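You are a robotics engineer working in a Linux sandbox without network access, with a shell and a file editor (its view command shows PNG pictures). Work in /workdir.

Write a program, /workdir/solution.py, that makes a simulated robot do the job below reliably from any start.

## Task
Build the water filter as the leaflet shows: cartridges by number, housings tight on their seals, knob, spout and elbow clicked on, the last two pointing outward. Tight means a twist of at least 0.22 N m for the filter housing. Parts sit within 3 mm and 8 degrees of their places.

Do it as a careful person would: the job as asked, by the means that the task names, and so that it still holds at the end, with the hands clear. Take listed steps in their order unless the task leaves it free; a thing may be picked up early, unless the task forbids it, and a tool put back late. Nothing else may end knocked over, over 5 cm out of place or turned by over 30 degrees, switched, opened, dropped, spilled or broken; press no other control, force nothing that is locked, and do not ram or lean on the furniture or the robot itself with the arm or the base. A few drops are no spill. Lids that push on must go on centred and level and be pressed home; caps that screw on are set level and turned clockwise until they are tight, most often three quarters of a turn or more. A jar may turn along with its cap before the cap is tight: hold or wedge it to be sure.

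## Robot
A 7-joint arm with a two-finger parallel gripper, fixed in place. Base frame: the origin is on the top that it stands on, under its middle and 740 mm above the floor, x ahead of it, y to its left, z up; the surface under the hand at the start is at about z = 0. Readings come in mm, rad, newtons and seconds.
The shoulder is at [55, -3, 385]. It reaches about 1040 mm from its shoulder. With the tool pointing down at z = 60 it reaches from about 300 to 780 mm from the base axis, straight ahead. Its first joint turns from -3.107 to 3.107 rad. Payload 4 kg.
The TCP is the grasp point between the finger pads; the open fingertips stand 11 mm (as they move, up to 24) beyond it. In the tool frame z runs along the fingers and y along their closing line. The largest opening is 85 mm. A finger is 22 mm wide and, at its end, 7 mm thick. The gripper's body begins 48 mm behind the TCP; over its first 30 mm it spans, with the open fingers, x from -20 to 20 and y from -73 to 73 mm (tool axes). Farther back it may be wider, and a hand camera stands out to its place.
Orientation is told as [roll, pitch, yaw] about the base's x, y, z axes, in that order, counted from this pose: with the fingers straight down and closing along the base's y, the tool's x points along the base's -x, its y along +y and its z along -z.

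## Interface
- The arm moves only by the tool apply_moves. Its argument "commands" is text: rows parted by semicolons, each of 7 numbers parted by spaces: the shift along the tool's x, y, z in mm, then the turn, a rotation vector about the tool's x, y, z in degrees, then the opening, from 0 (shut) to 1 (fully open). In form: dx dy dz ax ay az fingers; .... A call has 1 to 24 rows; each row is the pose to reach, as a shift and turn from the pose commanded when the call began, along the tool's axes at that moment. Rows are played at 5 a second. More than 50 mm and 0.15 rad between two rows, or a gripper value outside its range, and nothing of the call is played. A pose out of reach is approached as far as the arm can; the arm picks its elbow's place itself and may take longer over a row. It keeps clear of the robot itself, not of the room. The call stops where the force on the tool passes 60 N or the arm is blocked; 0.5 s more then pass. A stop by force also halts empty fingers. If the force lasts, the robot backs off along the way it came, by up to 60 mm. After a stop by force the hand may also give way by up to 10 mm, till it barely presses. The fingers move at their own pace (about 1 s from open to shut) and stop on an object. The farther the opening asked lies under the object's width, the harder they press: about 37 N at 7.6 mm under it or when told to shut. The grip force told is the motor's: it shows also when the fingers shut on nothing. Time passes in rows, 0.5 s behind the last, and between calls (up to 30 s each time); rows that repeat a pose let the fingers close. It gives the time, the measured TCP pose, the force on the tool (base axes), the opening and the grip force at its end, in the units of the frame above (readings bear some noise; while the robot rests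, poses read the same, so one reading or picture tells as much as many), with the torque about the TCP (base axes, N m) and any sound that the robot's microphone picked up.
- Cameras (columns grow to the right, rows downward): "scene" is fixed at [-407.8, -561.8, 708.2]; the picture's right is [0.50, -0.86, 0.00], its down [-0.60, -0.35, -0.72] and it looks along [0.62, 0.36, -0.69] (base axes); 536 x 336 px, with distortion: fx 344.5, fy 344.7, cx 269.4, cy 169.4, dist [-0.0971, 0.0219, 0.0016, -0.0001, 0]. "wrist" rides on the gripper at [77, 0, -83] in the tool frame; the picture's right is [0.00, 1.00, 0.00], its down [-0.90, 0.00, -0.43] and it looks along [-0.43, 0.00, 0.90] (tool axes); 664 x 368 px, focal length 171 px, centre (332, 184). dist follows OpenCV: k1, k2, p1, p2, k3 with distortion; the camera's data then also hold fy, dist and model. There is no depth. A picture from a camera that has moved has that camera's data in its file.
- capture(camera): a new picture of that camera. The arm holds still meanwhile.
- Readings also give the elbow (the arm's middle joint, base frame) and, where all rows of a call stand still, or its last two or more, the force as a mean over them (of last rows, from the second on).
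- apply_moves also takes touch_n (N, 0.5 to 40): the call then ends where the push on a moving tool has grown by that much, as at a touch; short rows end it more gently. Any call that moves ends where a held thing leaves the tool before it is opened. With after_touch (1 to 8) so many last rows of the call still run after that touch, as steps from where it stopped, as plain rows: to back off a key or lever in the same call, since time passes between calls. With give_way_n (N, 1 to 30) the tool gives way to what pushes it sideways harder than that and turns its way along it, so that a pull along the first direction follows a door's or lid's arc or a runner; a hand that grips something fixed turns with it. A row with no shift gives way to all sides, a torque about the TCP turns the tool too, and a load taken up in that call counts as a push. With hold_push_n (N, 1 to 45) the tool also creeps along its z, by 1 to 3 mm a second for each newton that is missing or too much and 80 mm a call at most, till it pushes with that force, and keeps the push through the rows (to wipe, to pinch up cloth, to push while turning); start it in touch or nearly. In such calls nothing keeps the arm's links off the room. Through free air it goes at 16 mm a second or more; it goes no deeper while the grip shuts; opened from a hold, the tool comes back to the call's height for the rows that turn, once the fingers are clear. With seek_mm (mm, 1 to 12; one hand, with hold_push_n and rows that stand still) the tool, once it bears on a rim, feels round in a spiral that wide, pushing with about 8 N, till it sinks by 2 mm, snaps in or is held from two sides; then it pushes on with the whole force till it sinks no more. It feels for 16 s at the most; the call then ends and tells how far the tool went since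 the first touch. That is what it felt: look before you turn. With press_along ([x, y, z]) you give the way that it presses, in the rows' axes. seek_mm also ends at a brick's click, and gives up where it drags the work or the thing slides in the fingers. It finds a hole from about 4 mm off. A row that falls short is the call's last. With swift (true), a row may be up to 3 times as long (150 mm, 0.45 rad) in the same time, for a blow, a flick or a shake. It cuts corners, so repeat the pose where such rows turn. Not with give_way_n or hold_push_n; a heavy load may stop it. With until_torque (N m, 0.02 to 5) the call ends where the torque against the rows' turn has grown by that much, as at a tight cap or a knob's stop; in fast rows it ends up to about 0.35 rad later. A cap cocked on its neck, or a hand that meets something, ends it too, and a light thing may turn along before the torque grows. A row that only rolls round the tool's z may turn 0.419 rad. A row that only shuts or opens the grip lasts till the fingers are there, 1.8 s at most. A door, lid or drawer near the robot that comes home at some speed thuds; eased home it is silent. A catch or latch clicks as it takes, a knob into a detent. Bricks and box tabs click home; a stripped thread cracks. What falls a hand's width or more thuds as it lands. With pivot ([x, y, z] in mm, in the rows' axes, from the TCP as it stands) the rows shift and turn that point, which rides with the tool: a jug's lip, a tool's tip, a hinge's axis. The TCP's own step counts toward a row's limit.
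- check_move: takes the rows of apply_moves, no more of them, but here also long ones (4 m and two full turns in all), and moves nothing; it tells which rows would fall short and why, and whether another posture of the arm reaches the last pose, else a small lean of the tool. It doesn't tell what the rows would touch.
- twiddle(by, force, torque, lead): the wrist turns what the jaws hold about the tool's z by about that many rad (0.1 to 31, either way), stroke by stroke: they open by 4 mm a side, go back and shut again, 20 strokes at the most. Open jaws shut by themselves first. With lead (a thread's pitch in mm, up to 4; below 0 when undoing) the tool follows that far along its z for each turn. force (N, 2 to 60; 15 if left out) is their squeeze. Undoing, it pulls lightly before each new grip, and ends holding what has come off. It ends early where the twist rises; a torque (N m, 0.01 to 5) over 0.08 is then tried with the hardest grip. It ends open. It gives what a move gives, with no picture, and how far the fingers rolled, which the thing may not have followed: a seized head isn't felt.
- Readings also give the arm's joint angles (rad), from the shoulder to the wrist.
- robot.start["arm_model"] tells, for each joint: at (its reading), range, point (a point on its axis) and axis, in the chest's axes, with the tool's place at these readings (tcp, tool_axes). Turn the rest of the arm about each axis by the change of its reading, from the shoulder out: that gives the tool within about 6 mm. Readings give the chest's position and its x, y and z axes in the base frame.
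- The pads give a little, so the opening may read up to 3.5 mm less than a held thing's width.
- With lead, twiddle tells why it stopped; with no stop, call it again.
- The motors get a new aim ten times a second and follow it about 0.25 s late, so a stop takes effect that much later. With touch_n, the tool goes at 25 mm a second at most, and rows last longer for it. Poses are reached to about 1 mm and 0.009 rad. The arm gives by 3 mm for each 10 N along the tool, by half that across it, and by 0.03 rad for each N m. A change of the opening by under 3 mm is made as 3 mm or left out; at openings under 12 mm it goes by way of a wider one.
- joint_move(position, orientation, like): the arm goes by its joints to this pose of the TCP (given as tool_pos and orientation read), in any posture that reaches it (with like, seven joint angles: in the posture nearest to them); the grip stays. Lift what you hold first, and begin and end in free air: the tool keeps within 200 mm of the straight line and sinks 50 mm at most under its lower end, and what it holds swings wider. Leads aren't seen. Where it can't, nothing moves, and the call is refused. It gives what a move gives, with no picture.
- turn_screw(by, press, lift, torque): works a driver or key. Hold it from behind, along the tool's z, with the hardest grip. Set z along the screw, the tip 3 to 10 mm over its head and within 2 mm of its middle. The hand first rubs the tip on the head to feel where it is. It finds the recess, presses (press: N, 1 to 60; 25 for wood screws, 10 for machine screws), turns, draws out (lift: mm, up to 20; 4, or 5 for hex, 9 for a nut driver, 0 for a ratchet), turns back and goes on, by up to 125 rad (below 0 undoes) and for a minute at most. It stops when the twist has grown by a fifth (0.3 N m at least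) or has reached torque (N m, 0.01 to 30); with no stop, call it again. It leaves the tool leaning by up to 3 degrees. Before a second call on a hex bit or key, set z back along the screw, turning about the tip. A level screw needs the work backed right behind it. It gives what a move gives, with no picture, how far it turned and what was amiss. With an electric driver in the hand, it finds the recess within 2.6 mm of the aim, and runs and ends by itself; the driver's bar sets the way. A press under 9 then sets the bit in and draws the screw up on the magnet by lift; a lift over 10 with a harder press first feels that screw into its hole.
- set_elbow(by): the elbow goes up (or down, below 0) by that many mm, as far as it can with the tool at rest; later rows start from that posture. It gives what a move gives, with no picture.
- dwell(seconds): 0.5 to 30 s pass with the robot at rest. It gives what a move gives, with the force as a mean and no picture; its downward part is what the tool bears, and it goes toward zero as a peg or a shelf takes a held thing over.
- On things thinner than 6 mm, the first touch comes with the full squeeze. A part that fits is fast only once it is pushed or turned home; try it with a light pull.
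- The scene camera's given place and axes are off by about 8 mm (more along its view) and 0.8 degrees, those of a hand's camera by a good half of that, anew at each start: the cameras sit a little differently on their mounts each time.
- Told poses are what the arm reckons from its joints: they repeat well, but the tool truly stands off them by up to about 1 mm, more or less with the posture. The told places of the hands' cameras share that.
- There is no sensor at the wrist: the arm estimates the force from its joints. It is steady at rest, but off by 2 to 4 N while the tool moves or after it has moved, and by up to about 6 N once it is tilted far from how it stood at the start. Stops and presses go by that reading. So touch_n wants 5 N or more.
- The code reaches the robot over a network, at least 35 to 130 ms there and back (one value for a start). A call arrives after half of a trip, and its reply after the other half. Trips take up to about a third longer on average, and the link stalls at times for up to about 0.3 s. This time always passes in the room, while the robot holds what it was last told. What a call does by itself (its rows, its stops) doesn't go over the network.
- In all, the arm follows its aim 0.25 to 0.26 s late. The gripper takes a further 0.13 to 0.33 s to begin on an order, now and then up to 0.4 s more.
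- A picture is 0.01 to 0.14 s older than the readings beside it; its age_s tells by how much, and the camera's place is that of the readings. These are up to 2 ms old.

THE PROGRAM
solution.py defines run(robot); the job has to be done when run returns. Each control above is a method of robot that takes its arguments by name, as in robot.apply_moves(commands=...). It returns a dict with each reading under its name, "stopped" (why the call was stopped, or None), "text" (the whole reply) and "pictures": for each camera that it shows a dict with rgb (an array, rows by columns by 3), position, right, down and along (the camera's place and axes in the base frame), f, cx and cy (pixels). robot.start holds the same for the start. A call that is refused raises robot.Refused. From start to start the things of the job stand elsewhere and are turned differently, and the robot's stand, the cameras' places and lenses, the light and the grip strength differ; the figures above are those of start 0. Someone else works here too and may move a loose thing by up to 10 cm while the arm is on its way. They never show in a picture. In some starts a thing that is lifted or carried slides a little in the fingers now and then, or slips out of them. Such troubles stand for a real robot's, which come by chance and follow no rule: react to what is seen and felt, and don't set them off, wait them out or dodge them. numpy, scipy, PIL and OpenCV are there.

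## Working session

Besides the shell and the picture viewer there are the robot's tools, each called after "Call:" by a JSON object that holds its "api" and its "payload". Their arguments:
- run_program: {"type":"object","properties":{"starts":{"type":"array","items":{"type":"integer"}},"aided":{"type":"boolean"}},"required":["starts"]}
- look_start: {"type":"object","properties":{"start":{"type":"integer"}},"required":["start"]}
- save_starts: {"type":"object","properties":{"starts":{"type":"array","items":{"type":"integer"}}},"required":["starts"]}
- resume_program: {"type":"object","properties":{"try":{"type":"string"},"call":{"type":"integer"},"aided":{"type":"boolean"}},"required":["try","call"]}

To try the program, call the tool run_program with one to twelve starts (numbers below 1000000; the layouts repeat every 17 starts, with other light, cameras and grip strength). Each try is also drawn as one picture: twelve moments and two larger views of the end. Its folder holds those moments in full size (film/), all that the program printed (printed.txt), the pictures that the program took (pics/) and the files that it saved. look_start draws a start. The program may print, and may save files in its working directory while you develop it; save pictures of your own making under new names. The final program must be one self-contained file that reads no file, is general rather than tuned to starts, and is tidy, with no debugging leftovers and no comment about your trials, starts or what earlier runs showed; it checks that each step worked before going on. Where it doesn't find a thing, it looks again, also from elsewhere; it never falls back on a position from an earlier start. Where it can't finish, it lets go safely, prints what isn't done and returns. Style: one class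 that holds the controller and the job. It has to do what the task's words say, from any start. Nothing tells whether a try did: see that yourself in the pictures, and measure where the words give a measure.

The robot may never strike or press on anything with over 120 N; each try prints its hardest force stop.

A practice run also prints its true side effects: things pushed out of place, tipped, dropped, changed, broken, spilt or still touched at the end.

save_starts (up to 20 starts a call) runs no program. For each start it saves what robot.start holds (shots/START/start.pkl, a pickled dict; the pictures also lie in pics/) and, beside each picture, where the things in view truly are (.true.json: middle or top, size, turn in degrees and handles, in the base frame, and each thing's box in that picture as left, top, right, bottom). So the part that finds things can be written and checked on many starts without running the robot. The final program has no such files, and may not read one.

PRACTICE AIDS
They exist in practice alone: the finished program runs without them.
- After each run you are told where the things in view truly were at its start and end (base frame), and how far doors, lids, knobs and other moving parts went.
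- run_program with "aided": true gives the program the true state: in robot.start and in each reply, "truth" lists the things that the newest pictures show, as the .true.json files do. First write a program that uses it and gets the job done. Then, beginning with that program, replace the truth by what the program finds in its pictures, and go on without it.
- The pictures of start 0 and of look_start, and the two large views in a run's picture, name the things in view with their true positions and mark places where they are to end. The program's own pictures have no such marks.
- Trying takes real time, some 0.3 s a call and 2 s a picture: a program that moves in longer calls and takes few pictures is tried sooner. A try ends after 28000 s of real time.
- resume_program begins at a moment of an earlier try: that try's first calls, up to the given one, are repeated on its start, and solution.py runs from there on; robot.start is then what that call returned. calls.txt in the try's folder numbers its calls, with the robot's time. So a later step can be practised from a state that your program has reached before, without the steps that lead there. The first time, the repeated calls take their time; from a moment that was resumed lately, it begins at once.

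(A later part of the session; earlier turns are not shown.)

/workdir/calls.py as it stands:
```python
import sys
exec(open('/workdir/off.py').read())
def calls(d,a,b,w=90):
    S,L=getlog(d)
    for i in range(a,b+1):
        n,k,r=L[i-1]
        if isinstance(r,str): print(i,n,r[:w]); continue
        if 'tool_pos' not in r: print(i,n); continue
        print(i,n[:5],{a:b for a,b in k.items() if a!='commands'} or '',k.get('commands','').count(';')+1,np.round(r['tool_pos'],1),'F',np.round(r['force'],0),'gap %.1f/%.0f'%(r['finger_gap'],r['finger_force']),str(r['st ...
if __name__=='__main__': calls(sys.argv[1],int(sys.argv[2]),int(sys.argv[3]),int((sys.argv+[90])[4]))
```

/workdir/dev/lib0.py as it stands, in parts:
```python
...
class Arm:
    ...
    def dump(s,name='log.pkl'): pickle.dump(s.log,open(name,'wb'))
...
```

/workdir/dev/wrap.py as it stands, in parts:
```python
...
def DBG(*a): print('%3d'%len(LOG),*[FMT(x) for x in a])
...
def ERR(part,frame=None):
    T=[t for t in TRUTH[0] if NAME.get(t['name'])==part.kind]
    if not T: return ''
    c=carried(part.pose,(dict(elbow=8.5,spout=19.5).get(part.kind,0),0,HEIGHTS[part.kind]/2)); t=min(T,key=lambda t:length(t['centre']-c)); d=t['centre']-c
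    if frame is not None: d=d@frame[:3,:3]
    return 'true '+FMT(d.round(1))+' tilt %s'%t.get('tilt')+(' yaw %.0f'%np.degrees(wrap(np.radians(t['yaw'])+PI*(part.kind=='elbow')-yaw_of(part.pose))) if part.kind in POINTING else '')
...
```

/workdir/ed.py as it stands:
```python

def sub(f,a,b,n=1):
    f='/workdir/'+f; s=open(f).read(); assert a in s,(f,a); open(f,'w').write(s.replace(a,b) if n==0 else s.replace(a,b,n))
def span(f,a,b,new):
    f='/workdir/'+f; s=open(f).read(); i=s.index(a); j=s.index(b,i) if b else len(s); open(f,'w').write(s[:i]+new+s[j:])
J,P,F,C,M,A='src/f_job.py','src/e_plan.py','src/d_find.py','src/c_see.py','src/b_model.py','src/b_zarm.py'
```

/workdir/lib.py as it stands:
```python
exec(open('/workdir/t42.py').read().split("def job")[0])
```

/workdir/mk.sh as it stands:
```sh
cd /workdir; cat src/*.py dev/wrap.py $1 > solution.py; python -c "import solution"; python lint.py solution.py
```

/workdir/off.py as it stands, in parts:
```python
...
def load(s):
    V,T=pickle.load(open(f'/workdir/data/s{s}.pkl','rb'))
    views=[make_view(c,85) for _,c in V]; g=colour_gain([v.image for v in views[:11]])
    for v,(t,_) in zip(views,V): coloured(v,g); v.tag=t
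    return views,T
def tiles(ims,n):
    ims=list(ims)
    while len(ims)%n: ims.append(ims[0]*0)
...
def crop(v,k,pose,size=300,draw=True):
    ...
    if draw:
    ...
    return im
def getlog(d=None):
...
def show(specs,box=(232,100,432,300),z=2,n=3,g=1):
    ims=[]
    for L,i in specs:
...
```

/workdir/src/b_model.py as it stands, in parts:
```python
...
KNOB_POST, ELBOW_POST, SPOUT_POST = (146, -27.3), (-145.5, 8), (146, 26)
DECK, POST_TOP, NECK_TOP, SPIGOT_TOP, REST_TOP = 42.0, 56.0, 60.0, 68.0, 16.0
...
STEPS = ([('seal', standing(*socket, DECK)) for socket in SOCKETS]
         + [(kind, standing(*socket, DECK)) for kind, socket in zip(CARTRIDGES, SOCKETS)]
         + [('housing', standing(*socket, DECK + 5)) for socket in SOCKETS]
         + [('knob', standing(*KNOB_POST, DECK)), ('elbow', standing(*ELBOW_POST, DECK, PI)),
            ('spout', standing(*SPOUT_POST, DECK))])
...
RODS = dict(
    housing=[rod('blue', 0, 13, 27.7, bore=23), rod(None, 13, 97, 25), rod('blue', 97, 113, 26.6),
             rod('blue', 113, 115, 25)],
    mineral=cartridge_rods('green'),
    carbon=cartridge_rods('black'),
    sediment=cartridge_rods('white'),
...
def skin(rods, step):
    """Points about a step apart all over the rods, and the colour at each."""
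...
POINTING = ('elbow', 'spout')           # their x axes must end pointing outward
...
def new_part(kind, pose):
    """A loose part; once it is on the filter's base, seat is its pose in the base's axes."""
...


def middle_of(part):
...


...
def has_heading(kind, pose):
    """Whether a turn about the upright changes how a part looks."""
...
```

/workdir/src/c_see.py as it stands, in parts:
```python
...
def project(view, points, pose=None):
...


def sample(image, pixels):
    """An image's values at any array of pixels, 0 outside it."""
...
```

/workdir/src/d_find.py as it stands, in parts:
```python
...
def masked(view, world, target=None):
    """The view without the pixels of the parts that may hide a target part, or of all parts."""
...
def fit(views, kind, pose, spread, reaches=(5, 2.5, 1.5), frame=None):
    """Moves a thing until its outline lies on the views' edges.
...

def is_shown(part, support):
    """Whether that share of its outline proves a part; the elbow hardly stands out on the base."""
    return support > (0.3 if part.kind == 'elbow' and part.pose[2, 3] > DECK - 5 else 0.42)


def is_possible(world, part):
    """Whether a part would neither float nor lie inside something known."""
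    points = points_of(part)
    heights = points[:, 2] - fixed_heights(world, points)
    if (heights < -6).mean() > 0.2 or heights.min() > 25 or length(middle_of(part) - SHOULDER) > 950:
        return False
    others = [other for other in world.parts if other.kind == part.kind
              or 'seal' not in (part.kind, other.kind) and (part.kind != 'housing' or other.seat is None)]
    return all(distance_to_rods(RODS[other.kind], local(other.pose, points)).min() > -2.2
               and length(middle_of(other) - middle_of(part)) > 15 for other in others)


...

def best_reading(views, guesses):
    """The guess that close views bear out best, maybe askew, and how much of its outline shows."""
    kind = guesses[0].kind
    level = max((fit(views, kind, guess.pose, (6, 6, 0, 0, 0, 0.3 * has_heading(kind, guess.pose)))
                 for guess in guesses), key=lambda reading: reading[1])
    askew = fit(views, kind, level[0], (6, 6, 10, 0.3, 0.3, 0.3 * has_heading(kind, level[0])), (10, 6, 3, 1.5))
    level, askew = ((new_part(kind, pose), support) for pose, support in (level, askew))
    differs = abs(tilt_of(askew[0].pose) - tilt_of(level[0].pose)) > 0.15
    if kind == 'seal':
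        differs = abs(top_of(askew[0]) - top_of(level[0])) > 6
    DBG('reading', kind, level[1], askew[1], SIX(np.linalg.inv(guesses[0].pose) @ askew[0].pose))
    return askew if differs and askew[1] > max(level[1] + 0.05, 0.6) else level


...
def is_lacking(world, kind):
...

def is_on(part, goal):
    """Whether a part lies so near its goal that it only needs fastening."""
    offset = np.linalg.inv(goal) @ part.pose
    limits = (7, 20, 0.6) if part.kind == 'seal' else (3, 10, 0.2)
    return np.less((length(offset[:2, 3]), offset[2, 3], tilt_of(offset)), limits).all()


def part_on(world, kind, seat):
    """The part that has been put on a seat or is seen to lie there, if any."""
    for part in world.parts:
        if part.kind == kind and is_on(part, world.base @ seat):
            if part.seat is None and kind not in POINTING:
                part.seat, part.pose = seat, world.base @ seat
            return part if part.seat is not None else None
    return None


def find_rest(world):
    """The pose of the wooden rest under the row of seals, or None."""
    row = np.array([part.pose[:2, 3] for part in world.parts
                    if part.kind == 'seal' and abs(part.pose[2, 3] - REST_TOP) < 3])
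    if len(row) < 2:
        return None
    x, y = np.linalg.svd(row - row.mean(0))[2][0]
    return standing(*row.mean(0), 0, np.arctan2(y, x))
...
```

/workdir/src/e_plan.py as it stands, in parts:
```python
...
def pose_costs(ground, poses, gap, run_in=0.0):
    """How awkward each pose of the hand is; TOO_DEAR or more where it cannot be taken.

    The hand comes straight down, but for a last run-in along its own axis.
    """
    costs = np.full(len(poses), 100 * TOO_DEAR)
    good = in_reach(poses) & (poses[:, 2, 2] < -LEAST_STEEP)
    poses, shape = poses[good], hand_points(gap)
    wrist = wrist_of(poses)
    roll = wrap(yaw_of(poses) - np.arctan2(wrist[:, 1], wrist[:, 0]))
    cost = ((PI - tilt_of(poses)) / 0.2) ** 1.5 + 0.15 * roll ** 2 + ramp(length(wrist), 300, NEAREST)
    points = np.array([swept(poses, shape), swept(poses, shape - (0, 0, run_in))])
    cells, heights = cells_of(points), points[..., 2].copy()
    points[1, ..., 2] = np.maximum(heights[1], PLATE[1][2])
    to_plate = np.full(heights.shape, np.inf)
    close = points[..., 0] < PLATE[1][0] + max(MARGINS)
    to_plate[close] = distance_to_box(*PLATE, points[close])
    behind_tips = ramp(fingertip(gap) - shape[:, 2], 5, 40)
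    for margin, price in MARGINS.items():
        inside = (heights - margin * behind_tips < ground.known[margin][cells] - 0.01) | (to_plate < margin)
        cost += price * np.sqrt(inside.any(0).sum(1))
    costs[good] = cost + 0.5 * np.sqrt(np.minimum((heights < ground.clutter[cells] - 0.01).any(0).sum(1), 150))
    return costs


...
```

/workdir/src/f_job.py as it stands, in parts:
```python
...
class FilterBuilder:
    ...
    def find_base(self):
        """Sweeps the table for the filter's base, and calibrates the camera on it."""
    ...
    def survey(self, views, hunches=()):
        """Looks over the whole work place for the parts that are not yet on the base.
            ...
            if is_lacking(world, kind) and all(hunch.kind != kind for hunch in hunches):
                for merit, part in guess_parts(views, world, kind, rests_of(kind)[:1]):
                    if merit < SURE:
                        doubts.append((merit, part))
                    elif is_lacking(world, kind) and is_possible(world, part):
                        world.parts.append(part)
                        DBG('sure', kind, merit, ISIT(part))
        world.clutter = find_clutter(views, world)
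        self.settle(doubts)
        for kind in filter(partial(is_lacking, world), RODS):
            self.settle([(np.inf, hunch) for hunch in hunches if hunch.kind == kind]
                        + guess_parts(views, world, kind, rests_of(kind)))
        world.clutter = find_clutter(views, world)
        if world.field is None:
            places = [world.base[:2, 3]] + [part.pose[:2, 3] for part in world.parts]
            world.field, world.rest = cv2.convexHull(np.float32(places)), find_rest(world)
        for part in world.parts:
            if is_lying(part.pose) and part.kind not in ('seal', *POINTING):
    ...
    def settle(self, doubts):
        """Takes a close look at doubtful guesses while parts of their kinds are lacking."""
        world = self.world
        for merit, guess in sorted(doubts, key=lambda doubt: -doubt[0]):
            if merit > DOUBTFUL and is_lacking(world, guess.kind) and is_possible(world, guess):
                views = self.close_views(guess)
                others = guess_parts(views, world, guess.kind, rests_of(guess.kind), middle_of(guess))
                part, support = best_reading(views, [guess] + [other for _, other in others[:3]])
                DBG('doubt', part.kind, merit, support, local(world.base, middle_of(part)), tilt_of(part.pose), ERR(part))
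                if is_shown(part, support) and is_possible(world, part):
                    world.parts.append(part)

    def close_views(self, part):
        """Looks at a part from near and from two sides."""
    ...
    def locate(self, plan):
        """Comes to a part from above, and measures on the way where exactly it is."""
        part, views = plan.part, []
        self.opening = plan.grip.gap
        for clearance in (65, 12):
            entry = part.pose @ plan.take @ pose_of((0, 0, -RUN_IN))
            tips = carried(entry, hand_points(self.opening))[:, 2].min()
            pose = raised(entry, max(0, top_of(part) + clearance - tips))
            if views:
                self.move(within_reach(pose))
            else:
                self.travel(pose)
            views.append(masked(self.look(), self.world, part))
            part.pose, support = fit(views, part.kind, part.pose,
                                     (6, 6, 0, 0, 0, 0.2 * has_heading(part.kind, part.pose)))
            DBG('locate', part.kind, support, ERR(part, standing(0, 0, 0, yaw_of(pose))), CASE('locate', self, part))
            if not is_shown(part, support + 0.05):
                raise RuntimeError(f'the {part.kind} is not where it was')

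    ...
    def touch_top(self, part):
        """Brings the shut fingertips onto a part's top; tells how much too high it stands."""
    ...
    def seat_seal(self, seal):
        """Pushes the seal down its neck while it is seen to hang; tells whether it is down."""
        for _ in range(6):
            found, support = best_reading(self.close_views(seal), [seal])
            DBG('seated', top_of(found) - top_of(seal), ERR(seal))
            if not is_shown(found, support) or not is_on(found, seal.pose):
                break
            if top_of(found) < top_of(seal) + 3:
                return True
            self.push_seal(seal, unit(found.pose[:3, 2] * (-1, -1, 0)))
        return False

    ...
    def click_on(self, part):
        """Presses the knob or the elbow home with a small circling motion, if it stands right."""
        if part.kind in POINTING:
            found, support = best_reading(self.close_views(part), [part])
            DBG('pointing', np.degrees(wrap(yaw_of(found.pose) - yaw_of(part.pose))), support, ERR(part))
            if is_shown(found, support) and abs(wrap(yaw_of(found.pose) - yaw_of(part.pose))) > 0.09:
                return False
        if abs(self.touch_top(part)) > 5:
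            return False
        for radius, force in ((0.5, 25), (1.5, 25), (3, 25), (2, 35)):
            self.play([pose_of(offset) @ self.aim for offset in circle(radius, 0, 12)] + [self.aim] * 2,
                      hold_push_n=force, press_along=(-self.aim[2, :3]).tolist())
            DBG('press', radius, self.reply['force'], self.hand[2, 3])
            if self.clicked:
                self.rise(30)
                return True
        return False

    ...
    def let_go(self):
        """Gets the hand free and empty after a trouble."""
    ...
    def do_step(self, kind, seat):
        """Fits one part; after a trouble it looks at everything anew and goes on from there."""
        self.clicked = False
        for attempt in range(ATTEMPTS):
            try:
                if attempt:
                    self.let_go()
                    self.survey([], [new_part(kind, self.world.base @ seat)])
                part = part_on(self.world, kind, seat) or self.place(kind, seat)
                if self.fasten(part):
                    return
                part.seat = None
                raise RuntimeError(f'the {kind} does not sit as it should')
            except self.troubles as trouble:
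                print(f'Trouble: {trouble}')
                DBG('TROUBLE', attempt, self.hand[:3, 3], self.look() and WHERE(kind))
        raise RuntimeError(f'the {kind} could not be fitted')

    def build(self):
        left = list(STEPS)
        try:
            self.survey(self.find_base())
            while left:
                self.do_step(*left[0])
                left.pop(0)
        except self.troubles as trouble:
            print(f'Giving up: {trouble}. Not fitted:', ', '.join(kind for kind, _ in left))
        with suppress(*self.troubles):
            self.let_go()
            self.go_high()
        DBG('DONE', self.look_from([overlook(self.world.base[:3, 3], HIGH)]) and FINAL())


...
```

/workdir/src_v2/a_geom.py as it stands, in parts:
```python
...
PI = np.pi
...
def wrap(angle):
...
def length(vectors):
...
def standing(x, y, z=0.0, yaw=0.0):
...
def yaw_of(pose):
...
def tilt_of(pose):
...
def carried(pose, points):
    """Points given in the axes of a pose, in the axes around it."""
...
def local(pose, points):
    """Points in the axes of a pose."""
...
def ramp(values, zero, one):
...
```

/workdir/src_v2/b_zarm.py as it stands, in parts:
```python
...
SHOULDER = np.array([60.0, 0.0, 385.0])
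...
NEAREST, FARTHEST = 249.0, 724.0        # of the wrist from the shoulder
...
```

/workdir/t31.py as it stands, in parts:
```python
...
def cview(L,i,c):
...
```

View /workdir/v/a.png

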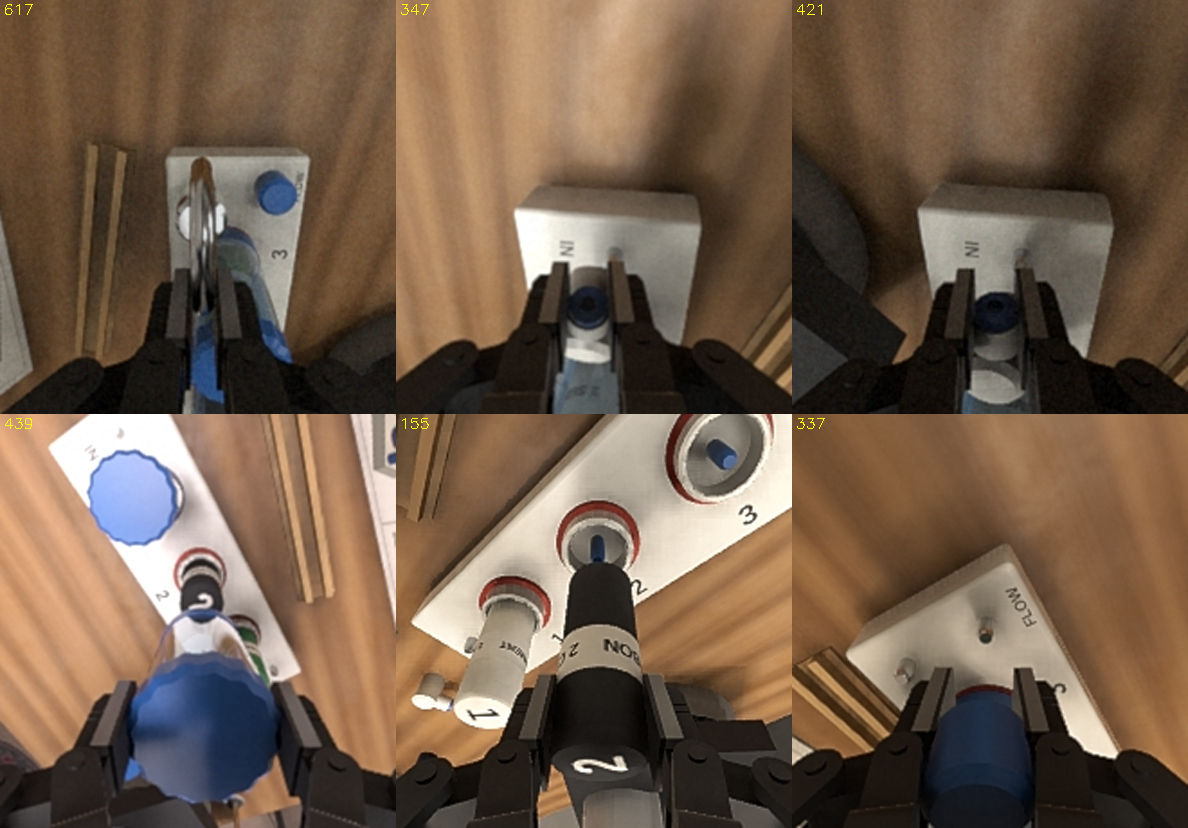

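```bash
cd /workdir && cat > t46.py <<'E'
exec(open('lib.py').read())
def cases():
    out=[]
    for f in sorted(glob.glob('runs/0[2-9]*/o.txt')):
        if ' pointing ' not in open(f).read(): continue
        d=f.split('/')[1]; S,L=getlog(d)
        for c in S['cases']:
            if c['tag']=='examine' and c['kind']=='elbow' and length(local(c['base'],c['pose'][:3,3])-(*ELBOW_POST,DECK))<1:
                idx=[j for j in range(c['i'],0,-1) if L[j-1][0]=='capture'][:2]
                T=[t for j in idx for t in L[j-1][2]['truth'] if t['name']=='inlet elbow']
                out.append((d,c,[cview(L,j,c) for j in idx],T[0] if T else None))
    return out
if __name__=='__main__':
    Cs=cases(); pickle.dump(Cs,open('data/elbows.pkl','wb')); print(len(Cs))
    cv2.imwrite('v/a.png',tiles([crop(v,'elbow',c['pose'],150,False) for d,c,V,t in Cs[-16:] for v in V],8))
E
python t46.py; grep -h " pointing " runs/02[5-9]*/o.txt runs/03*/o.txt | awk '{printf "%s/%s/%s  ",$3,$4,$NF}'
```

```text
28
-1.09/0.55/-1  -0.83/0.53/-0  -1.03/0.48/-1  -0.49/0.53/1  0.51/0.27/1  -0.42/0.52/-1  -2.85/0.6/-3  -1.76/0.63/-0  -1.23/0.67/-1  -0.25/0.68/1  0.49/0.62/-2  -8.46/0.32/-1  -13.7/0.2/-1  -4.81/0.54/-4  0/0.5/0  -1.29/0.65/-0  
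```

View /workdir/v/a.png

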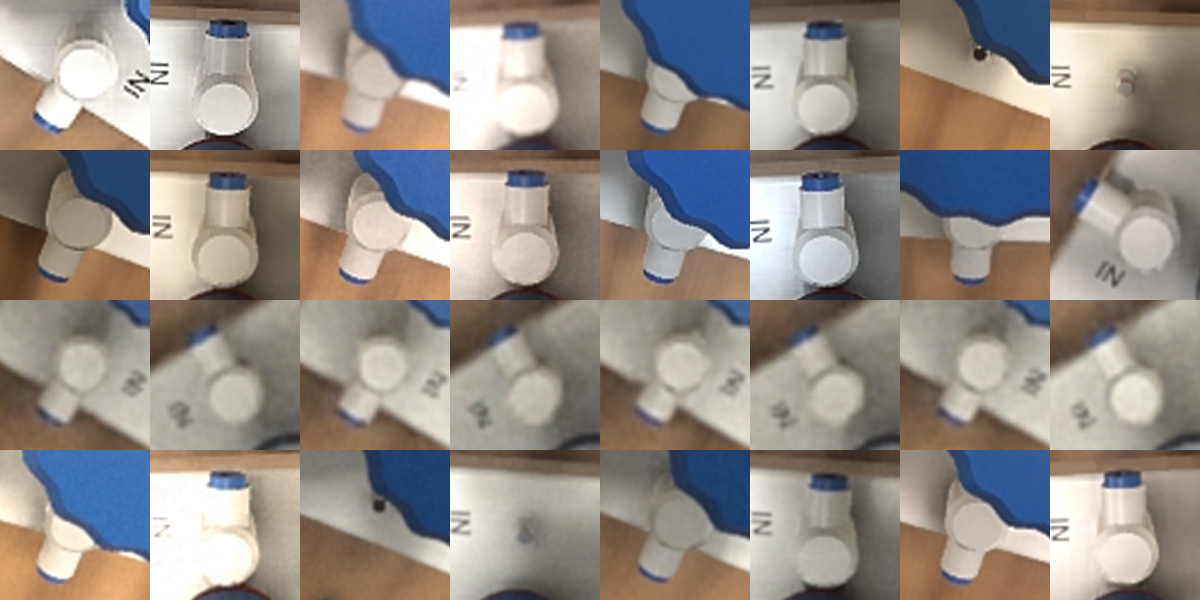

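```bash
cd /workdir && cat > t47.py <<'E'
exec(open('lib.py').read())
for d,c,V,t in pickle.load(open('data/elbows.pkl','rb')):
    w=Record(base=c['base'],parts=[new_part('housing',c['base']@s) for k,s in STEPS if k=='housing'])
    P=c['base']@dict(STEPS)['elbow']; g=new_part('elbow',P); V=[masked(v,w,g) for v in V]
    there=t and length(np.array(t['centre'])-middle_of(g))<14
    ty=np.degrees(wrap(np.radians(t['yaw'])+PI-yaw_of(P))) if there else np.nan
    out=[]
    for dy in (0,.2):
      for sp in (6,0.15):
        q,s=fit(V,'elbow',P@standing(0,0,0,dy),(sp,sp,0,0,0,.3)); out.append('%5.1f/%.2f'%(np.degrees(wrap(yaw_of(q)-yaw_of(P))),s))
    pts,col=skin(RODS['elbow'],2); pts=pts[col=='blue']; Y=np.radians(np.arange(-60,61))
    sc=np.array([np.mean([(sample(v.maps['blue']*v.clear,project(v,carried(P@standing(0,0,0,y),pts)))).mean() for v in V]) for y in Y])
    print(d,'true %.0f'%ty,*out,'blue %.0f %.0f'%(np.degrees(Y[sc.argmax()]),sc.max()))
E
python t47.py
```

```text
022_start12 true -1  -1.0/0.52  -1.2/0.47  -0.9/0.54  -1.1/0.46 blue -2 35
022_start13 true -1  -1.1/0.27  -0.7/0.34  -1.0/0.31  -0.8/0.33 blue -1 33
022_start14 true -2  -1.9/0.60  -1.5/0.64  -1.9/0.62  -1.5/0.64 blue -1 32
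022_start15 true 0   1.2/0.48   1.0/0.48   1.2/0.48   1.1/0.48 blue -1 27
022_start2 true -0  -0.5/0.50  -0.7/0.54  -0.5/0.50  -0.6/0.55 blue -1 31
022_start7 true 0  -0.4/0.61  -0.2/0.63  -0.5/0.64  -0.2/0.63 blue 0 38
024_start11 true -1  -0.1/0.50   0.3/0.53  -0.1/0.51   0.3/0.53 blue 1 42
024_start9 true -0  -0.5/0.61  -0.5/0.64  -0.7/0.63  -0.5/0.63 blue 0 34
025_start107 true -1  -1.0/0.60  -0.7/0.63  -0.9/0.63  -0.8/0.64 blue 0 37
025_start108 true -0  -0.6/0.59  -0.3/0.59  -0.6/0.59  -0.3/0.59 blue -1 33
025_start111 true -1  -0.6/0.56  -0.5/0.56  -0.6/0.57  -0.4/0.55 blue -1 37
025_start112 true 1  -0.1/0.52   0.2/0.53  -0.2/0.52   0.2/0.53 blue 1 41
025_start115 true 1   1.0/0.33   1.4/0.33   1.0/0.30   1.0/0.35 blue 1 43
025_start15 true -1  -0.3/0.62  -0.1/0.65  -0.1/0.62  -0.1/0.65 blue 0 29
027_start1 true -3  -2.8/0.60  -2.3/0.58  -2.8/0.59  -2.2/0.60 blue -2 40
032_start6 true nan  -3.3/0.10  -5.6/0.09   3.2/0.09  -0.3/0.09 blue 60 1
032_start6 true -0  -1.8/0.63  -1.6/0.65  -1.9/0.64  -1.6/0.64 blue 0 32
034_start201 true -1  -1.2/0.67  -1.1/0.67  -1.2/0.67  -1.1/0.68 blue 0 39
034_start202 true 1  -0.3/0.66  -0.1/0.67  -0.2/0.70  -0.1/0.67 blue 1 35
034_start203 true -2   0.5/0.62  -0.4/0.59   0.5/0.63  -0.3/0.62 blue 0 36
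034_start204 true -1  -8.5/0.32  -0.6/0.32  -6.4/0.32   0.3/0.30 blue 0 24
034_start204 true -1  -8.1/0.28  -2.4/0.33  -7.0/0.28  -2.4/0.33 blue -1 22
034_start204 true -1  -4.7/0.33  -1.7/0.34  -4.3/0.34  -1.5/0.35 blue 0 22
034_start204 true -1 -13.7/0.20   0.1/0.23   1.5/0.23   0.1/0.23 blue 0 24
034_start205 true -4  -4.8/0.54  -4.7/0.54  -4.8/0.55  -4.9/0.56 blue -5 37
034_start206 true nan  17.8/0.04   6.6/0.07   8.3/0.04   6.3/0.04 blue -60 0
034_start206 true 0   0.0/0.50  -0.0/0.52   0.0/0.51   0.0/0.52 blue 0 27
034_start207 true -0  -1.3/0.64  -1.0/0.64  -1.3/0.64  -1.0/0.64 blue 0 38
```

```bash
cd /workdir && awk '$1>60 && $1<112' runs/034_start206/o.txt | cut -c1-110; python calls.py 034_start206 88 99 30; python - <<'E'
exec(open('/workdir/off.py').read())
S,L=getlog('034_start206')
for i in range(60,112):
    if L[i-1][0]=='capture': print(i,[t['centre'][:2] for t in L[i-1][2]['truth'] if t['name']=='seal rest'],end='')
E
```

```text
 61 close 
 61 reading spout 0.73 0.75 [1.1 3.2 3.5 3.8 1.8 -79.4]
 61 doubt spout 0.84 0.73 [354 -132.9 65.9] 0 true [-1.1 -1.2 -0.9] tilt 0 yaw 1
 61 plan seal 0 [0 24.6 2] [-0.82 505.4 40.7 0.05 0 0] 1
 63 locate seal 0.99 true [0.9 -0.4 0.5] tilt 0 
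 65 locate seal 0.88 true [0.5 -0.8 0.5] tilt 0 
 72 base 1 [0.67 -0.2]
 72 load seal true [0.6 -0.5 0.9] tilt 2
 80 close 
 80 reading seal 0.45 0.94 [-0.4 0.1 9.6 -14.1 -3.1 0]
 80 seated 16.3 true [0 -0.7 8.5] tilt 14
 89 straddle -5 13.5
 91 straddle -1.5 -0.83
 97 close 
 97 reading seal 0.89 0.88 [0.2 -0.7 1.2 -1.9 0.5 -0]
 97 seated 0 true [-1 0.3 0.5] tilt 0
 97 plan seal 0 [0 24.6 2] [-0.71 576.5 40.7 -0.05 0 0] 1
 99 locate seal 0.96 true [1.2 -0.9 0.5] tilt 0 
101 locate seal 0.91 true [1.1 -0.6 0.5] tilt 0 
108 MOVED housing seal [299 -377 19] [308 -370 19] tilt 0
108 MOVED seal rest [388 -386 8] [397 -380 8] tilt 0
108 base 1 [-0.11 0.38]
108 load seal true [1.4 -0.6 -0.2] tilt 0
88 apply  3 [ 444.  -253.9   98. ] F [0. 0. 1.] gap 48.6/0  
89 apply {'touch_n': 10} 13 [ 444.7 -253.3   82.1] F [-0.  0.  2.] gap 48.6/0 stopped in row 9: the force on 
90 apply  2 [ 442.3 -249.8   83.3] F [-1. -1.  1.] gap 48.6/0  
91 apply {'touch_n': 10} 8 [ 442.4 -251.    67.8] F [-1.  0.  6.] gap 48.6/1  
92 apply  2 [ 442.3 -250.9   67.9] F [-0. -0.  1.] gap 61.4/0  
93 apply  4 [ 441.8 -250.3  106.1] F [ 0. -0.  1.] gap 61.4/0  
94 apply  4 [ 428.9 -257.1  124.5] F [2. 1. 2.] gap 85.1/0  
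95 capture
96 apply  19 [ 442.5 -234.3  124.6] F [ 0. -0.  1.] gap 85.1/0  
97 capture
98 apply  10 [ 496.2 -377.6  110. ] F [2. 1. 1.] gap 17.9/0  
99 capture
61 []63 [[388.0, -386.0]]65 [[388.0, -386.0]]72 [[393.0, -383.0]]78 [[393.0, -383.0]]80 [[393.0, -383.0]]95 [[393.0, -383.0]]97 [[393.0, -383.0]]99 [[393.0, -383.0]]101 [[393.0, -383.0]]108 [[397.0, -380.0]]
```

```bash
cd /workdir && python calls.py 034_start206 66 71 30; python calls.py 034_start206 102 106 30; python - <<'E'
exec(open('/workdir/off.py').read())
S,L=getlog('034_start206'); show([(L,63),(L,65),(L,101)],(222,70,442,250),1.8,3)
E
```

```text
66 apply  2 [ 404.7 -367.3   76.2] F [-0. -0.  2.] gap 17.9/0  
67 apply {'touch_n': 8} 8 [ 404.5 -367.1   48.9] F [0. 1. 1.] gap 17.9/0  
68 apply {'touch_n': 7} 8 [ 404.9 -367.3   40. ] F [-1.  1.  8.] gap 17.9/1  
69 apply  2 [ 405.4 -368.4   40.2] F [-0. -1.  6.] gap 6.4/38  
70 apply  5 [ 405.2 -367.3   72. ] F [ 0. -0.  0.] gap 6.4/37  
71 apply  12 [ 457.2 -229.3  110.7] F [-0.  1.  2.] gap 6.4/37  
102 apply  2 [ 500.4 -373.3   75.6] F [ 1. -0.  1.] gap 17.9/0  
103 apply {'touch_n': 8} 8 [ 500.  -373.1   48.6] F [0. 1. 1.] gap 17.9/0  
104 apply {'touch_n': 7} 8 [ 499.9 -372.7   40. ] F [-2.  1.  7.] gap 18.2/0  
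105 apply  2 [ 500.7 -373.7   40.2] F [-2.  0.  6.] gap 6.4/13  
106 apply  5 [ 499.7 -373.1   71.8] F [ 0. -1. -1.] gap 6.4/12  
```

View /workdir/v/a.png

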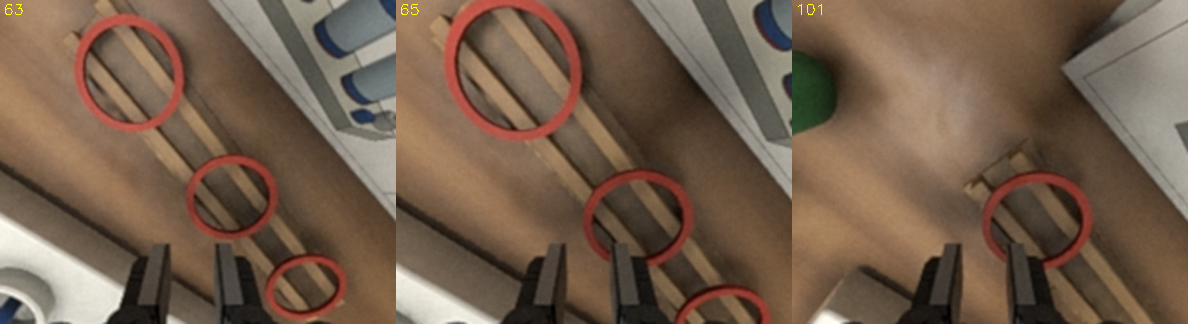

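```bash
cd /workdir && python - <<'E'
exec(open('ed.py').read())
span(F,'def is_shown','def is_possible','''def is_on(part, goal):
    """Whether a part lies so near its goal that it only needs fastening."""
    offset = np.linalg.inv(goal) @ part.pose
    limits = (7, 20, 0.6) if part.kind == 'seal' else (3, 10, 0.2)
    return np.less((length(offset[:2, 3]), offset[2, 3], tilt_of(offset)), limits).all()


def is_camouflaged(world, part):
    """Whether a part is the elbow on its post, where it hardly stands out against the base."""
    return part.kind == 'elbow' and is_on(part, world.base @ dict(STEPS)['elbow'])


def is_shown(world, part, support):
    """Whether that share of its outline proves a part."""
    return support > (0.17 if is_camouflaged(world, part) else 0.42)


def refit(views, world, part):
    """Fits a part as it rests; of the elbow on its post only the heading is open."""
    shift = 0.15 if is_camouflaged(world, part) else 6
    return fit(views, part.kind, part.pose, (shift, shift, 0, 0, 0, 0.3 * has_heading(part.kind, part.pose)))


''')
span(F,'''def is_on(part, goal):
    """Whether a part lies so near its goal that it only needs fastening."""
    offset = np.linalg.inv(goal) @ part.pose
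    limits = (7, 20, 0.6) if part.kind == 'seal' else (3, 10, 0.2)
    return np.less((length(offset[:2, 3]), offset[2, 3], tilt_of(offset)), limits).all()


def part_on''','def part_on','')
sub(F,'''    if (heights < -6).mean() > 0.2 or heights.min() > 25 or length(middle_of(part) - SHOULDER) > 950:
        return False''','''    x, y, _ = middle_of(part) - SHOULDER
    if (heights < -6).mean() > 0.2 or heights.min() > 25 or np.hypot(x, y) > 880 or abs(np.arctan2(y, x)) > 2.5:
        return False''')
sub(F,'''"""Whether a part would neither float nor lie inside something known."""''','''"""Whether a part would be in the work place, and neither float nor lie inside something known."""''')
sub(F,'def best_reading(views, guesses):','def best_reading(views, world, guesses):')
sub(F,'''    level = max((fit(views, kind, guess.pose, (6, 6, 0, 0, 0, 0.3 * has_heading(kind, guess.pose)))
                 for guess in guesses), key=lambda reading: reading[1])''','''    level = max((refit(views, world, guess) for guess in guesses), key=lambda reading: reading[1])''')
sub(J,'best_reading(views, [guess]','best_reading(views, world, [guess]')
sub(J,'if is_shown(part, support) and is_possible','if is_shown(world, part, support) and is_possible')
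sub(J,'''sorted(doubts, key=lambda doubt: -doubt[0]):''','''sorted(doubts, key=lambda doubt: -doubt[0])[:8]:''')
sub(J,'''        self.settle(doubts)
''','''        self.settle([doubt for doubt in doubts if is_lacking(world, doubt[1].kind)])
''')
sub(J,'''            part.pose, support = fit(views, part.kind, part.pose,
                                     (6, 6, 0, 0, 0, 0.2 * has_heading(part.kind, part.pose)))''','''            part.pose, support = refit(views, self.world, part)''')
sub(J,'is_shown(part, support + 0.05)','is_shown(self.world, part, support + 0.05)')
sub(J,'best_reading(self.close_views(seal), [seal])','best_reading(self.close_views(seal), self.world, [seal])')
sub(J,'if not is_shown(found, support) or','if not is_shown(self.world, found, support) or')
span(J,'''        if part.kind in POINTING:
            found, support''','''        if abs(self.touch_top(part)) > 5''','''        if part.kind in POINTING:
            pose, _ = refit(self.close_views(part), self.world, part)
            DBG('pointing', np.degrees(wrap(yaw_of(pose) - yaw_of(part.pose))), _, ERR(part))
            if abs(wrap(yaw_of(pose) - yaw_of(part.pose))) > 0.1:
                return False
''')
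sub(P,'''    cost = ((PI - tilt_of(poses)) / 0.2) ** 1.5 + 0.15 * roll ** 2 + ramp(length(wrist), 300, NEAREST)''','''    cost = ((PI - tilt_of(poses)) / 0.2) ** 1.5 + 0.15 * roll ** 2 + 16 * ramp(length(wrist[:, :2]), 300, 100) ** 2''')
span(J,'''                if attempt:
''','''                part = part_on''','''                if attempt:
                    self.let_go()
                if self.world.field is None:
                    self.survey(self.find_base())
                elif attempt:
                    self.survey([], [new_part(kind, self.world.base @ seat)])
''')
sub(J,'''            self.survey(self.find_base())
            while left:''','''            while left:''')
E
./mk.sh; grep -n "def is_on" src/d_find.py; cat t10.py | head -40
```

```text
139:def is_on(part, goal):
exec(open('off.py').read())
W=pickle.load(open('data/worlds.pkl','rb'))
for s,w in [(int(a),W[int(a)]) for a in sys.argv[1:]] or W.items():
    if s==14:
        V,T=load(s); w.parts.append(Record(kind='spout',pose=[p for k,p in tparts(T) if k=='spout'][0],seat=None))
    w.field=cv2.convexHull(np.float32([p.pose[:2,3] for p in w.parts]))
    t0=time.time(); out=[]; w.tried=[]
    for kind,seat in STEPS:
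      for it in range(3):
        pl=min([plan_carry(w,p,raised(w.base@seat,dict(seal=19,housing=6).get(kind,0))) for p in w.parts if p.kind==kind and p.seat is None],key=lambda p:p.cost); p=pl.part
        if pl.cost>4.5 or kind in POINTING: out.append('%s %.0f/%.0f,%.0f@%d%s'%(kind[:4],pl.cost,*np.degrees(to_polar(p.pose@pl.take)[4:]),pl.grip.point[2],'' if pl.spot is None else '>%d'%length(pl.spot[:3,3]-p.pose[:3,3])))
        if pl.spot is None: break
        p.pose=pl.spot
      p.pose=w.base@seat; p.seat=seat
    print(s,' '.join(out),'t',round(time.time()-t0,1))
```

```bash
cd /workdir && cat > rep.sh <<'E'
# short report on the runs of the last call(s)
cd /workdir; n=${1:-$(ls runs | tail -1 | cut -c1-3)}
for d in $(ls -dv runs/${n}_*); do echo "## $d probes $(grep -cE 'probe \[[^0]|probe \[0 [^0]' $d/o.txt) straddles $(grep -c 'straddle -5' $d/o.txt) doubts $(grep -c doubt $d/o.txt)"; grep -E "Trouble|Giving|MOVED|sure.*FALSE|TROUBLE|TEXT|REFUSED|DONE|Error|HEARD [^s]|${2:-zzzz}" $d/o.txt | grep -v "torque grew" | sed 's/; the commanded pose.*//' | cut -c1-150; done
E
sed -i 's/w.tried=\[\]/w.tried=[]; w.rest=find_rest(w)/' t10.py; python t10.py | cut -c1-200
```

```text
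0 seal 9/6,0@3 elbo 15/0,0@20>0 elbo 9/6,12@26 spou 2/0,0@106 t 20.4
18 carb 6/18,0@82 elbo 12/12,-0@26 spou 2/0,0@106 t 13.4
2 hous 7/18,0@106 knob 6/6,-0@16 elbo 9/6,12@26 spou 19/-18,-0@117 t 16.1
3 elbo 15/0,12@26 spou 8/0,0@106 t 13.2
4 elbo 17/6,0@20>122 elbo 10/-0,6@26 spou 2/0,0@106 t 14.3
5 carb 7/18,0@82 elbo 11/0,12@26 spou 2/0,0@106 t 17.9
6 carb 9/24,0@82 elbo 8/6,0@26 spou 2/0,0@106 t 9.0
7 hous 11/24,0@106 knob 34/-42,0@18 elbo 11/0,0@20>50 elbo 5/0,0@26 spou 12/18,0@117 t 10.2
8 carb 6/18,0@82 elbo 38/38,11@25>246 elbo 11/0,12@26 spou 3/0,0@106 t 10.3
9 hous 7/18,-0@106 knob 18/24,-0@18 elbo 5/0,0@26 spou 5/-6,-0@106 t 9.7
10 hous 7/18,-0@106 knob 38/-50,0@18 elbo 5/0,0@26 spou 7/12,0@106 t 9.1
11 elbo 6/6,6@26 spou 3/0,0@106 t 11.6
12 hous 7/18,0@106 knob 23/30,0@18 elbo 8/0,-12@26 spou 11/18,0@106 t 9.7
13 hous 7/-18,0@106 elbo 25/24,-6@26>201 elbo 10/0,12@26 spou 2/0,0@106 t 9.6
14 hous 5/12,0@106 hous 6/12,0@106 knob 6/6,0@16 elbo 5/0,0@26 spou 19/18,0@117 t 10.1
15 hous 7/18,0@106 knob 20/30,0@18 elbo 11/-6,0@20>167 elbo 5/0,0@26 spou 12/18,0@106 t 9.6
16 hous 5/12,0@106 elbo 7/6,6@26 spou 2/0,0@106 t 11.0
```

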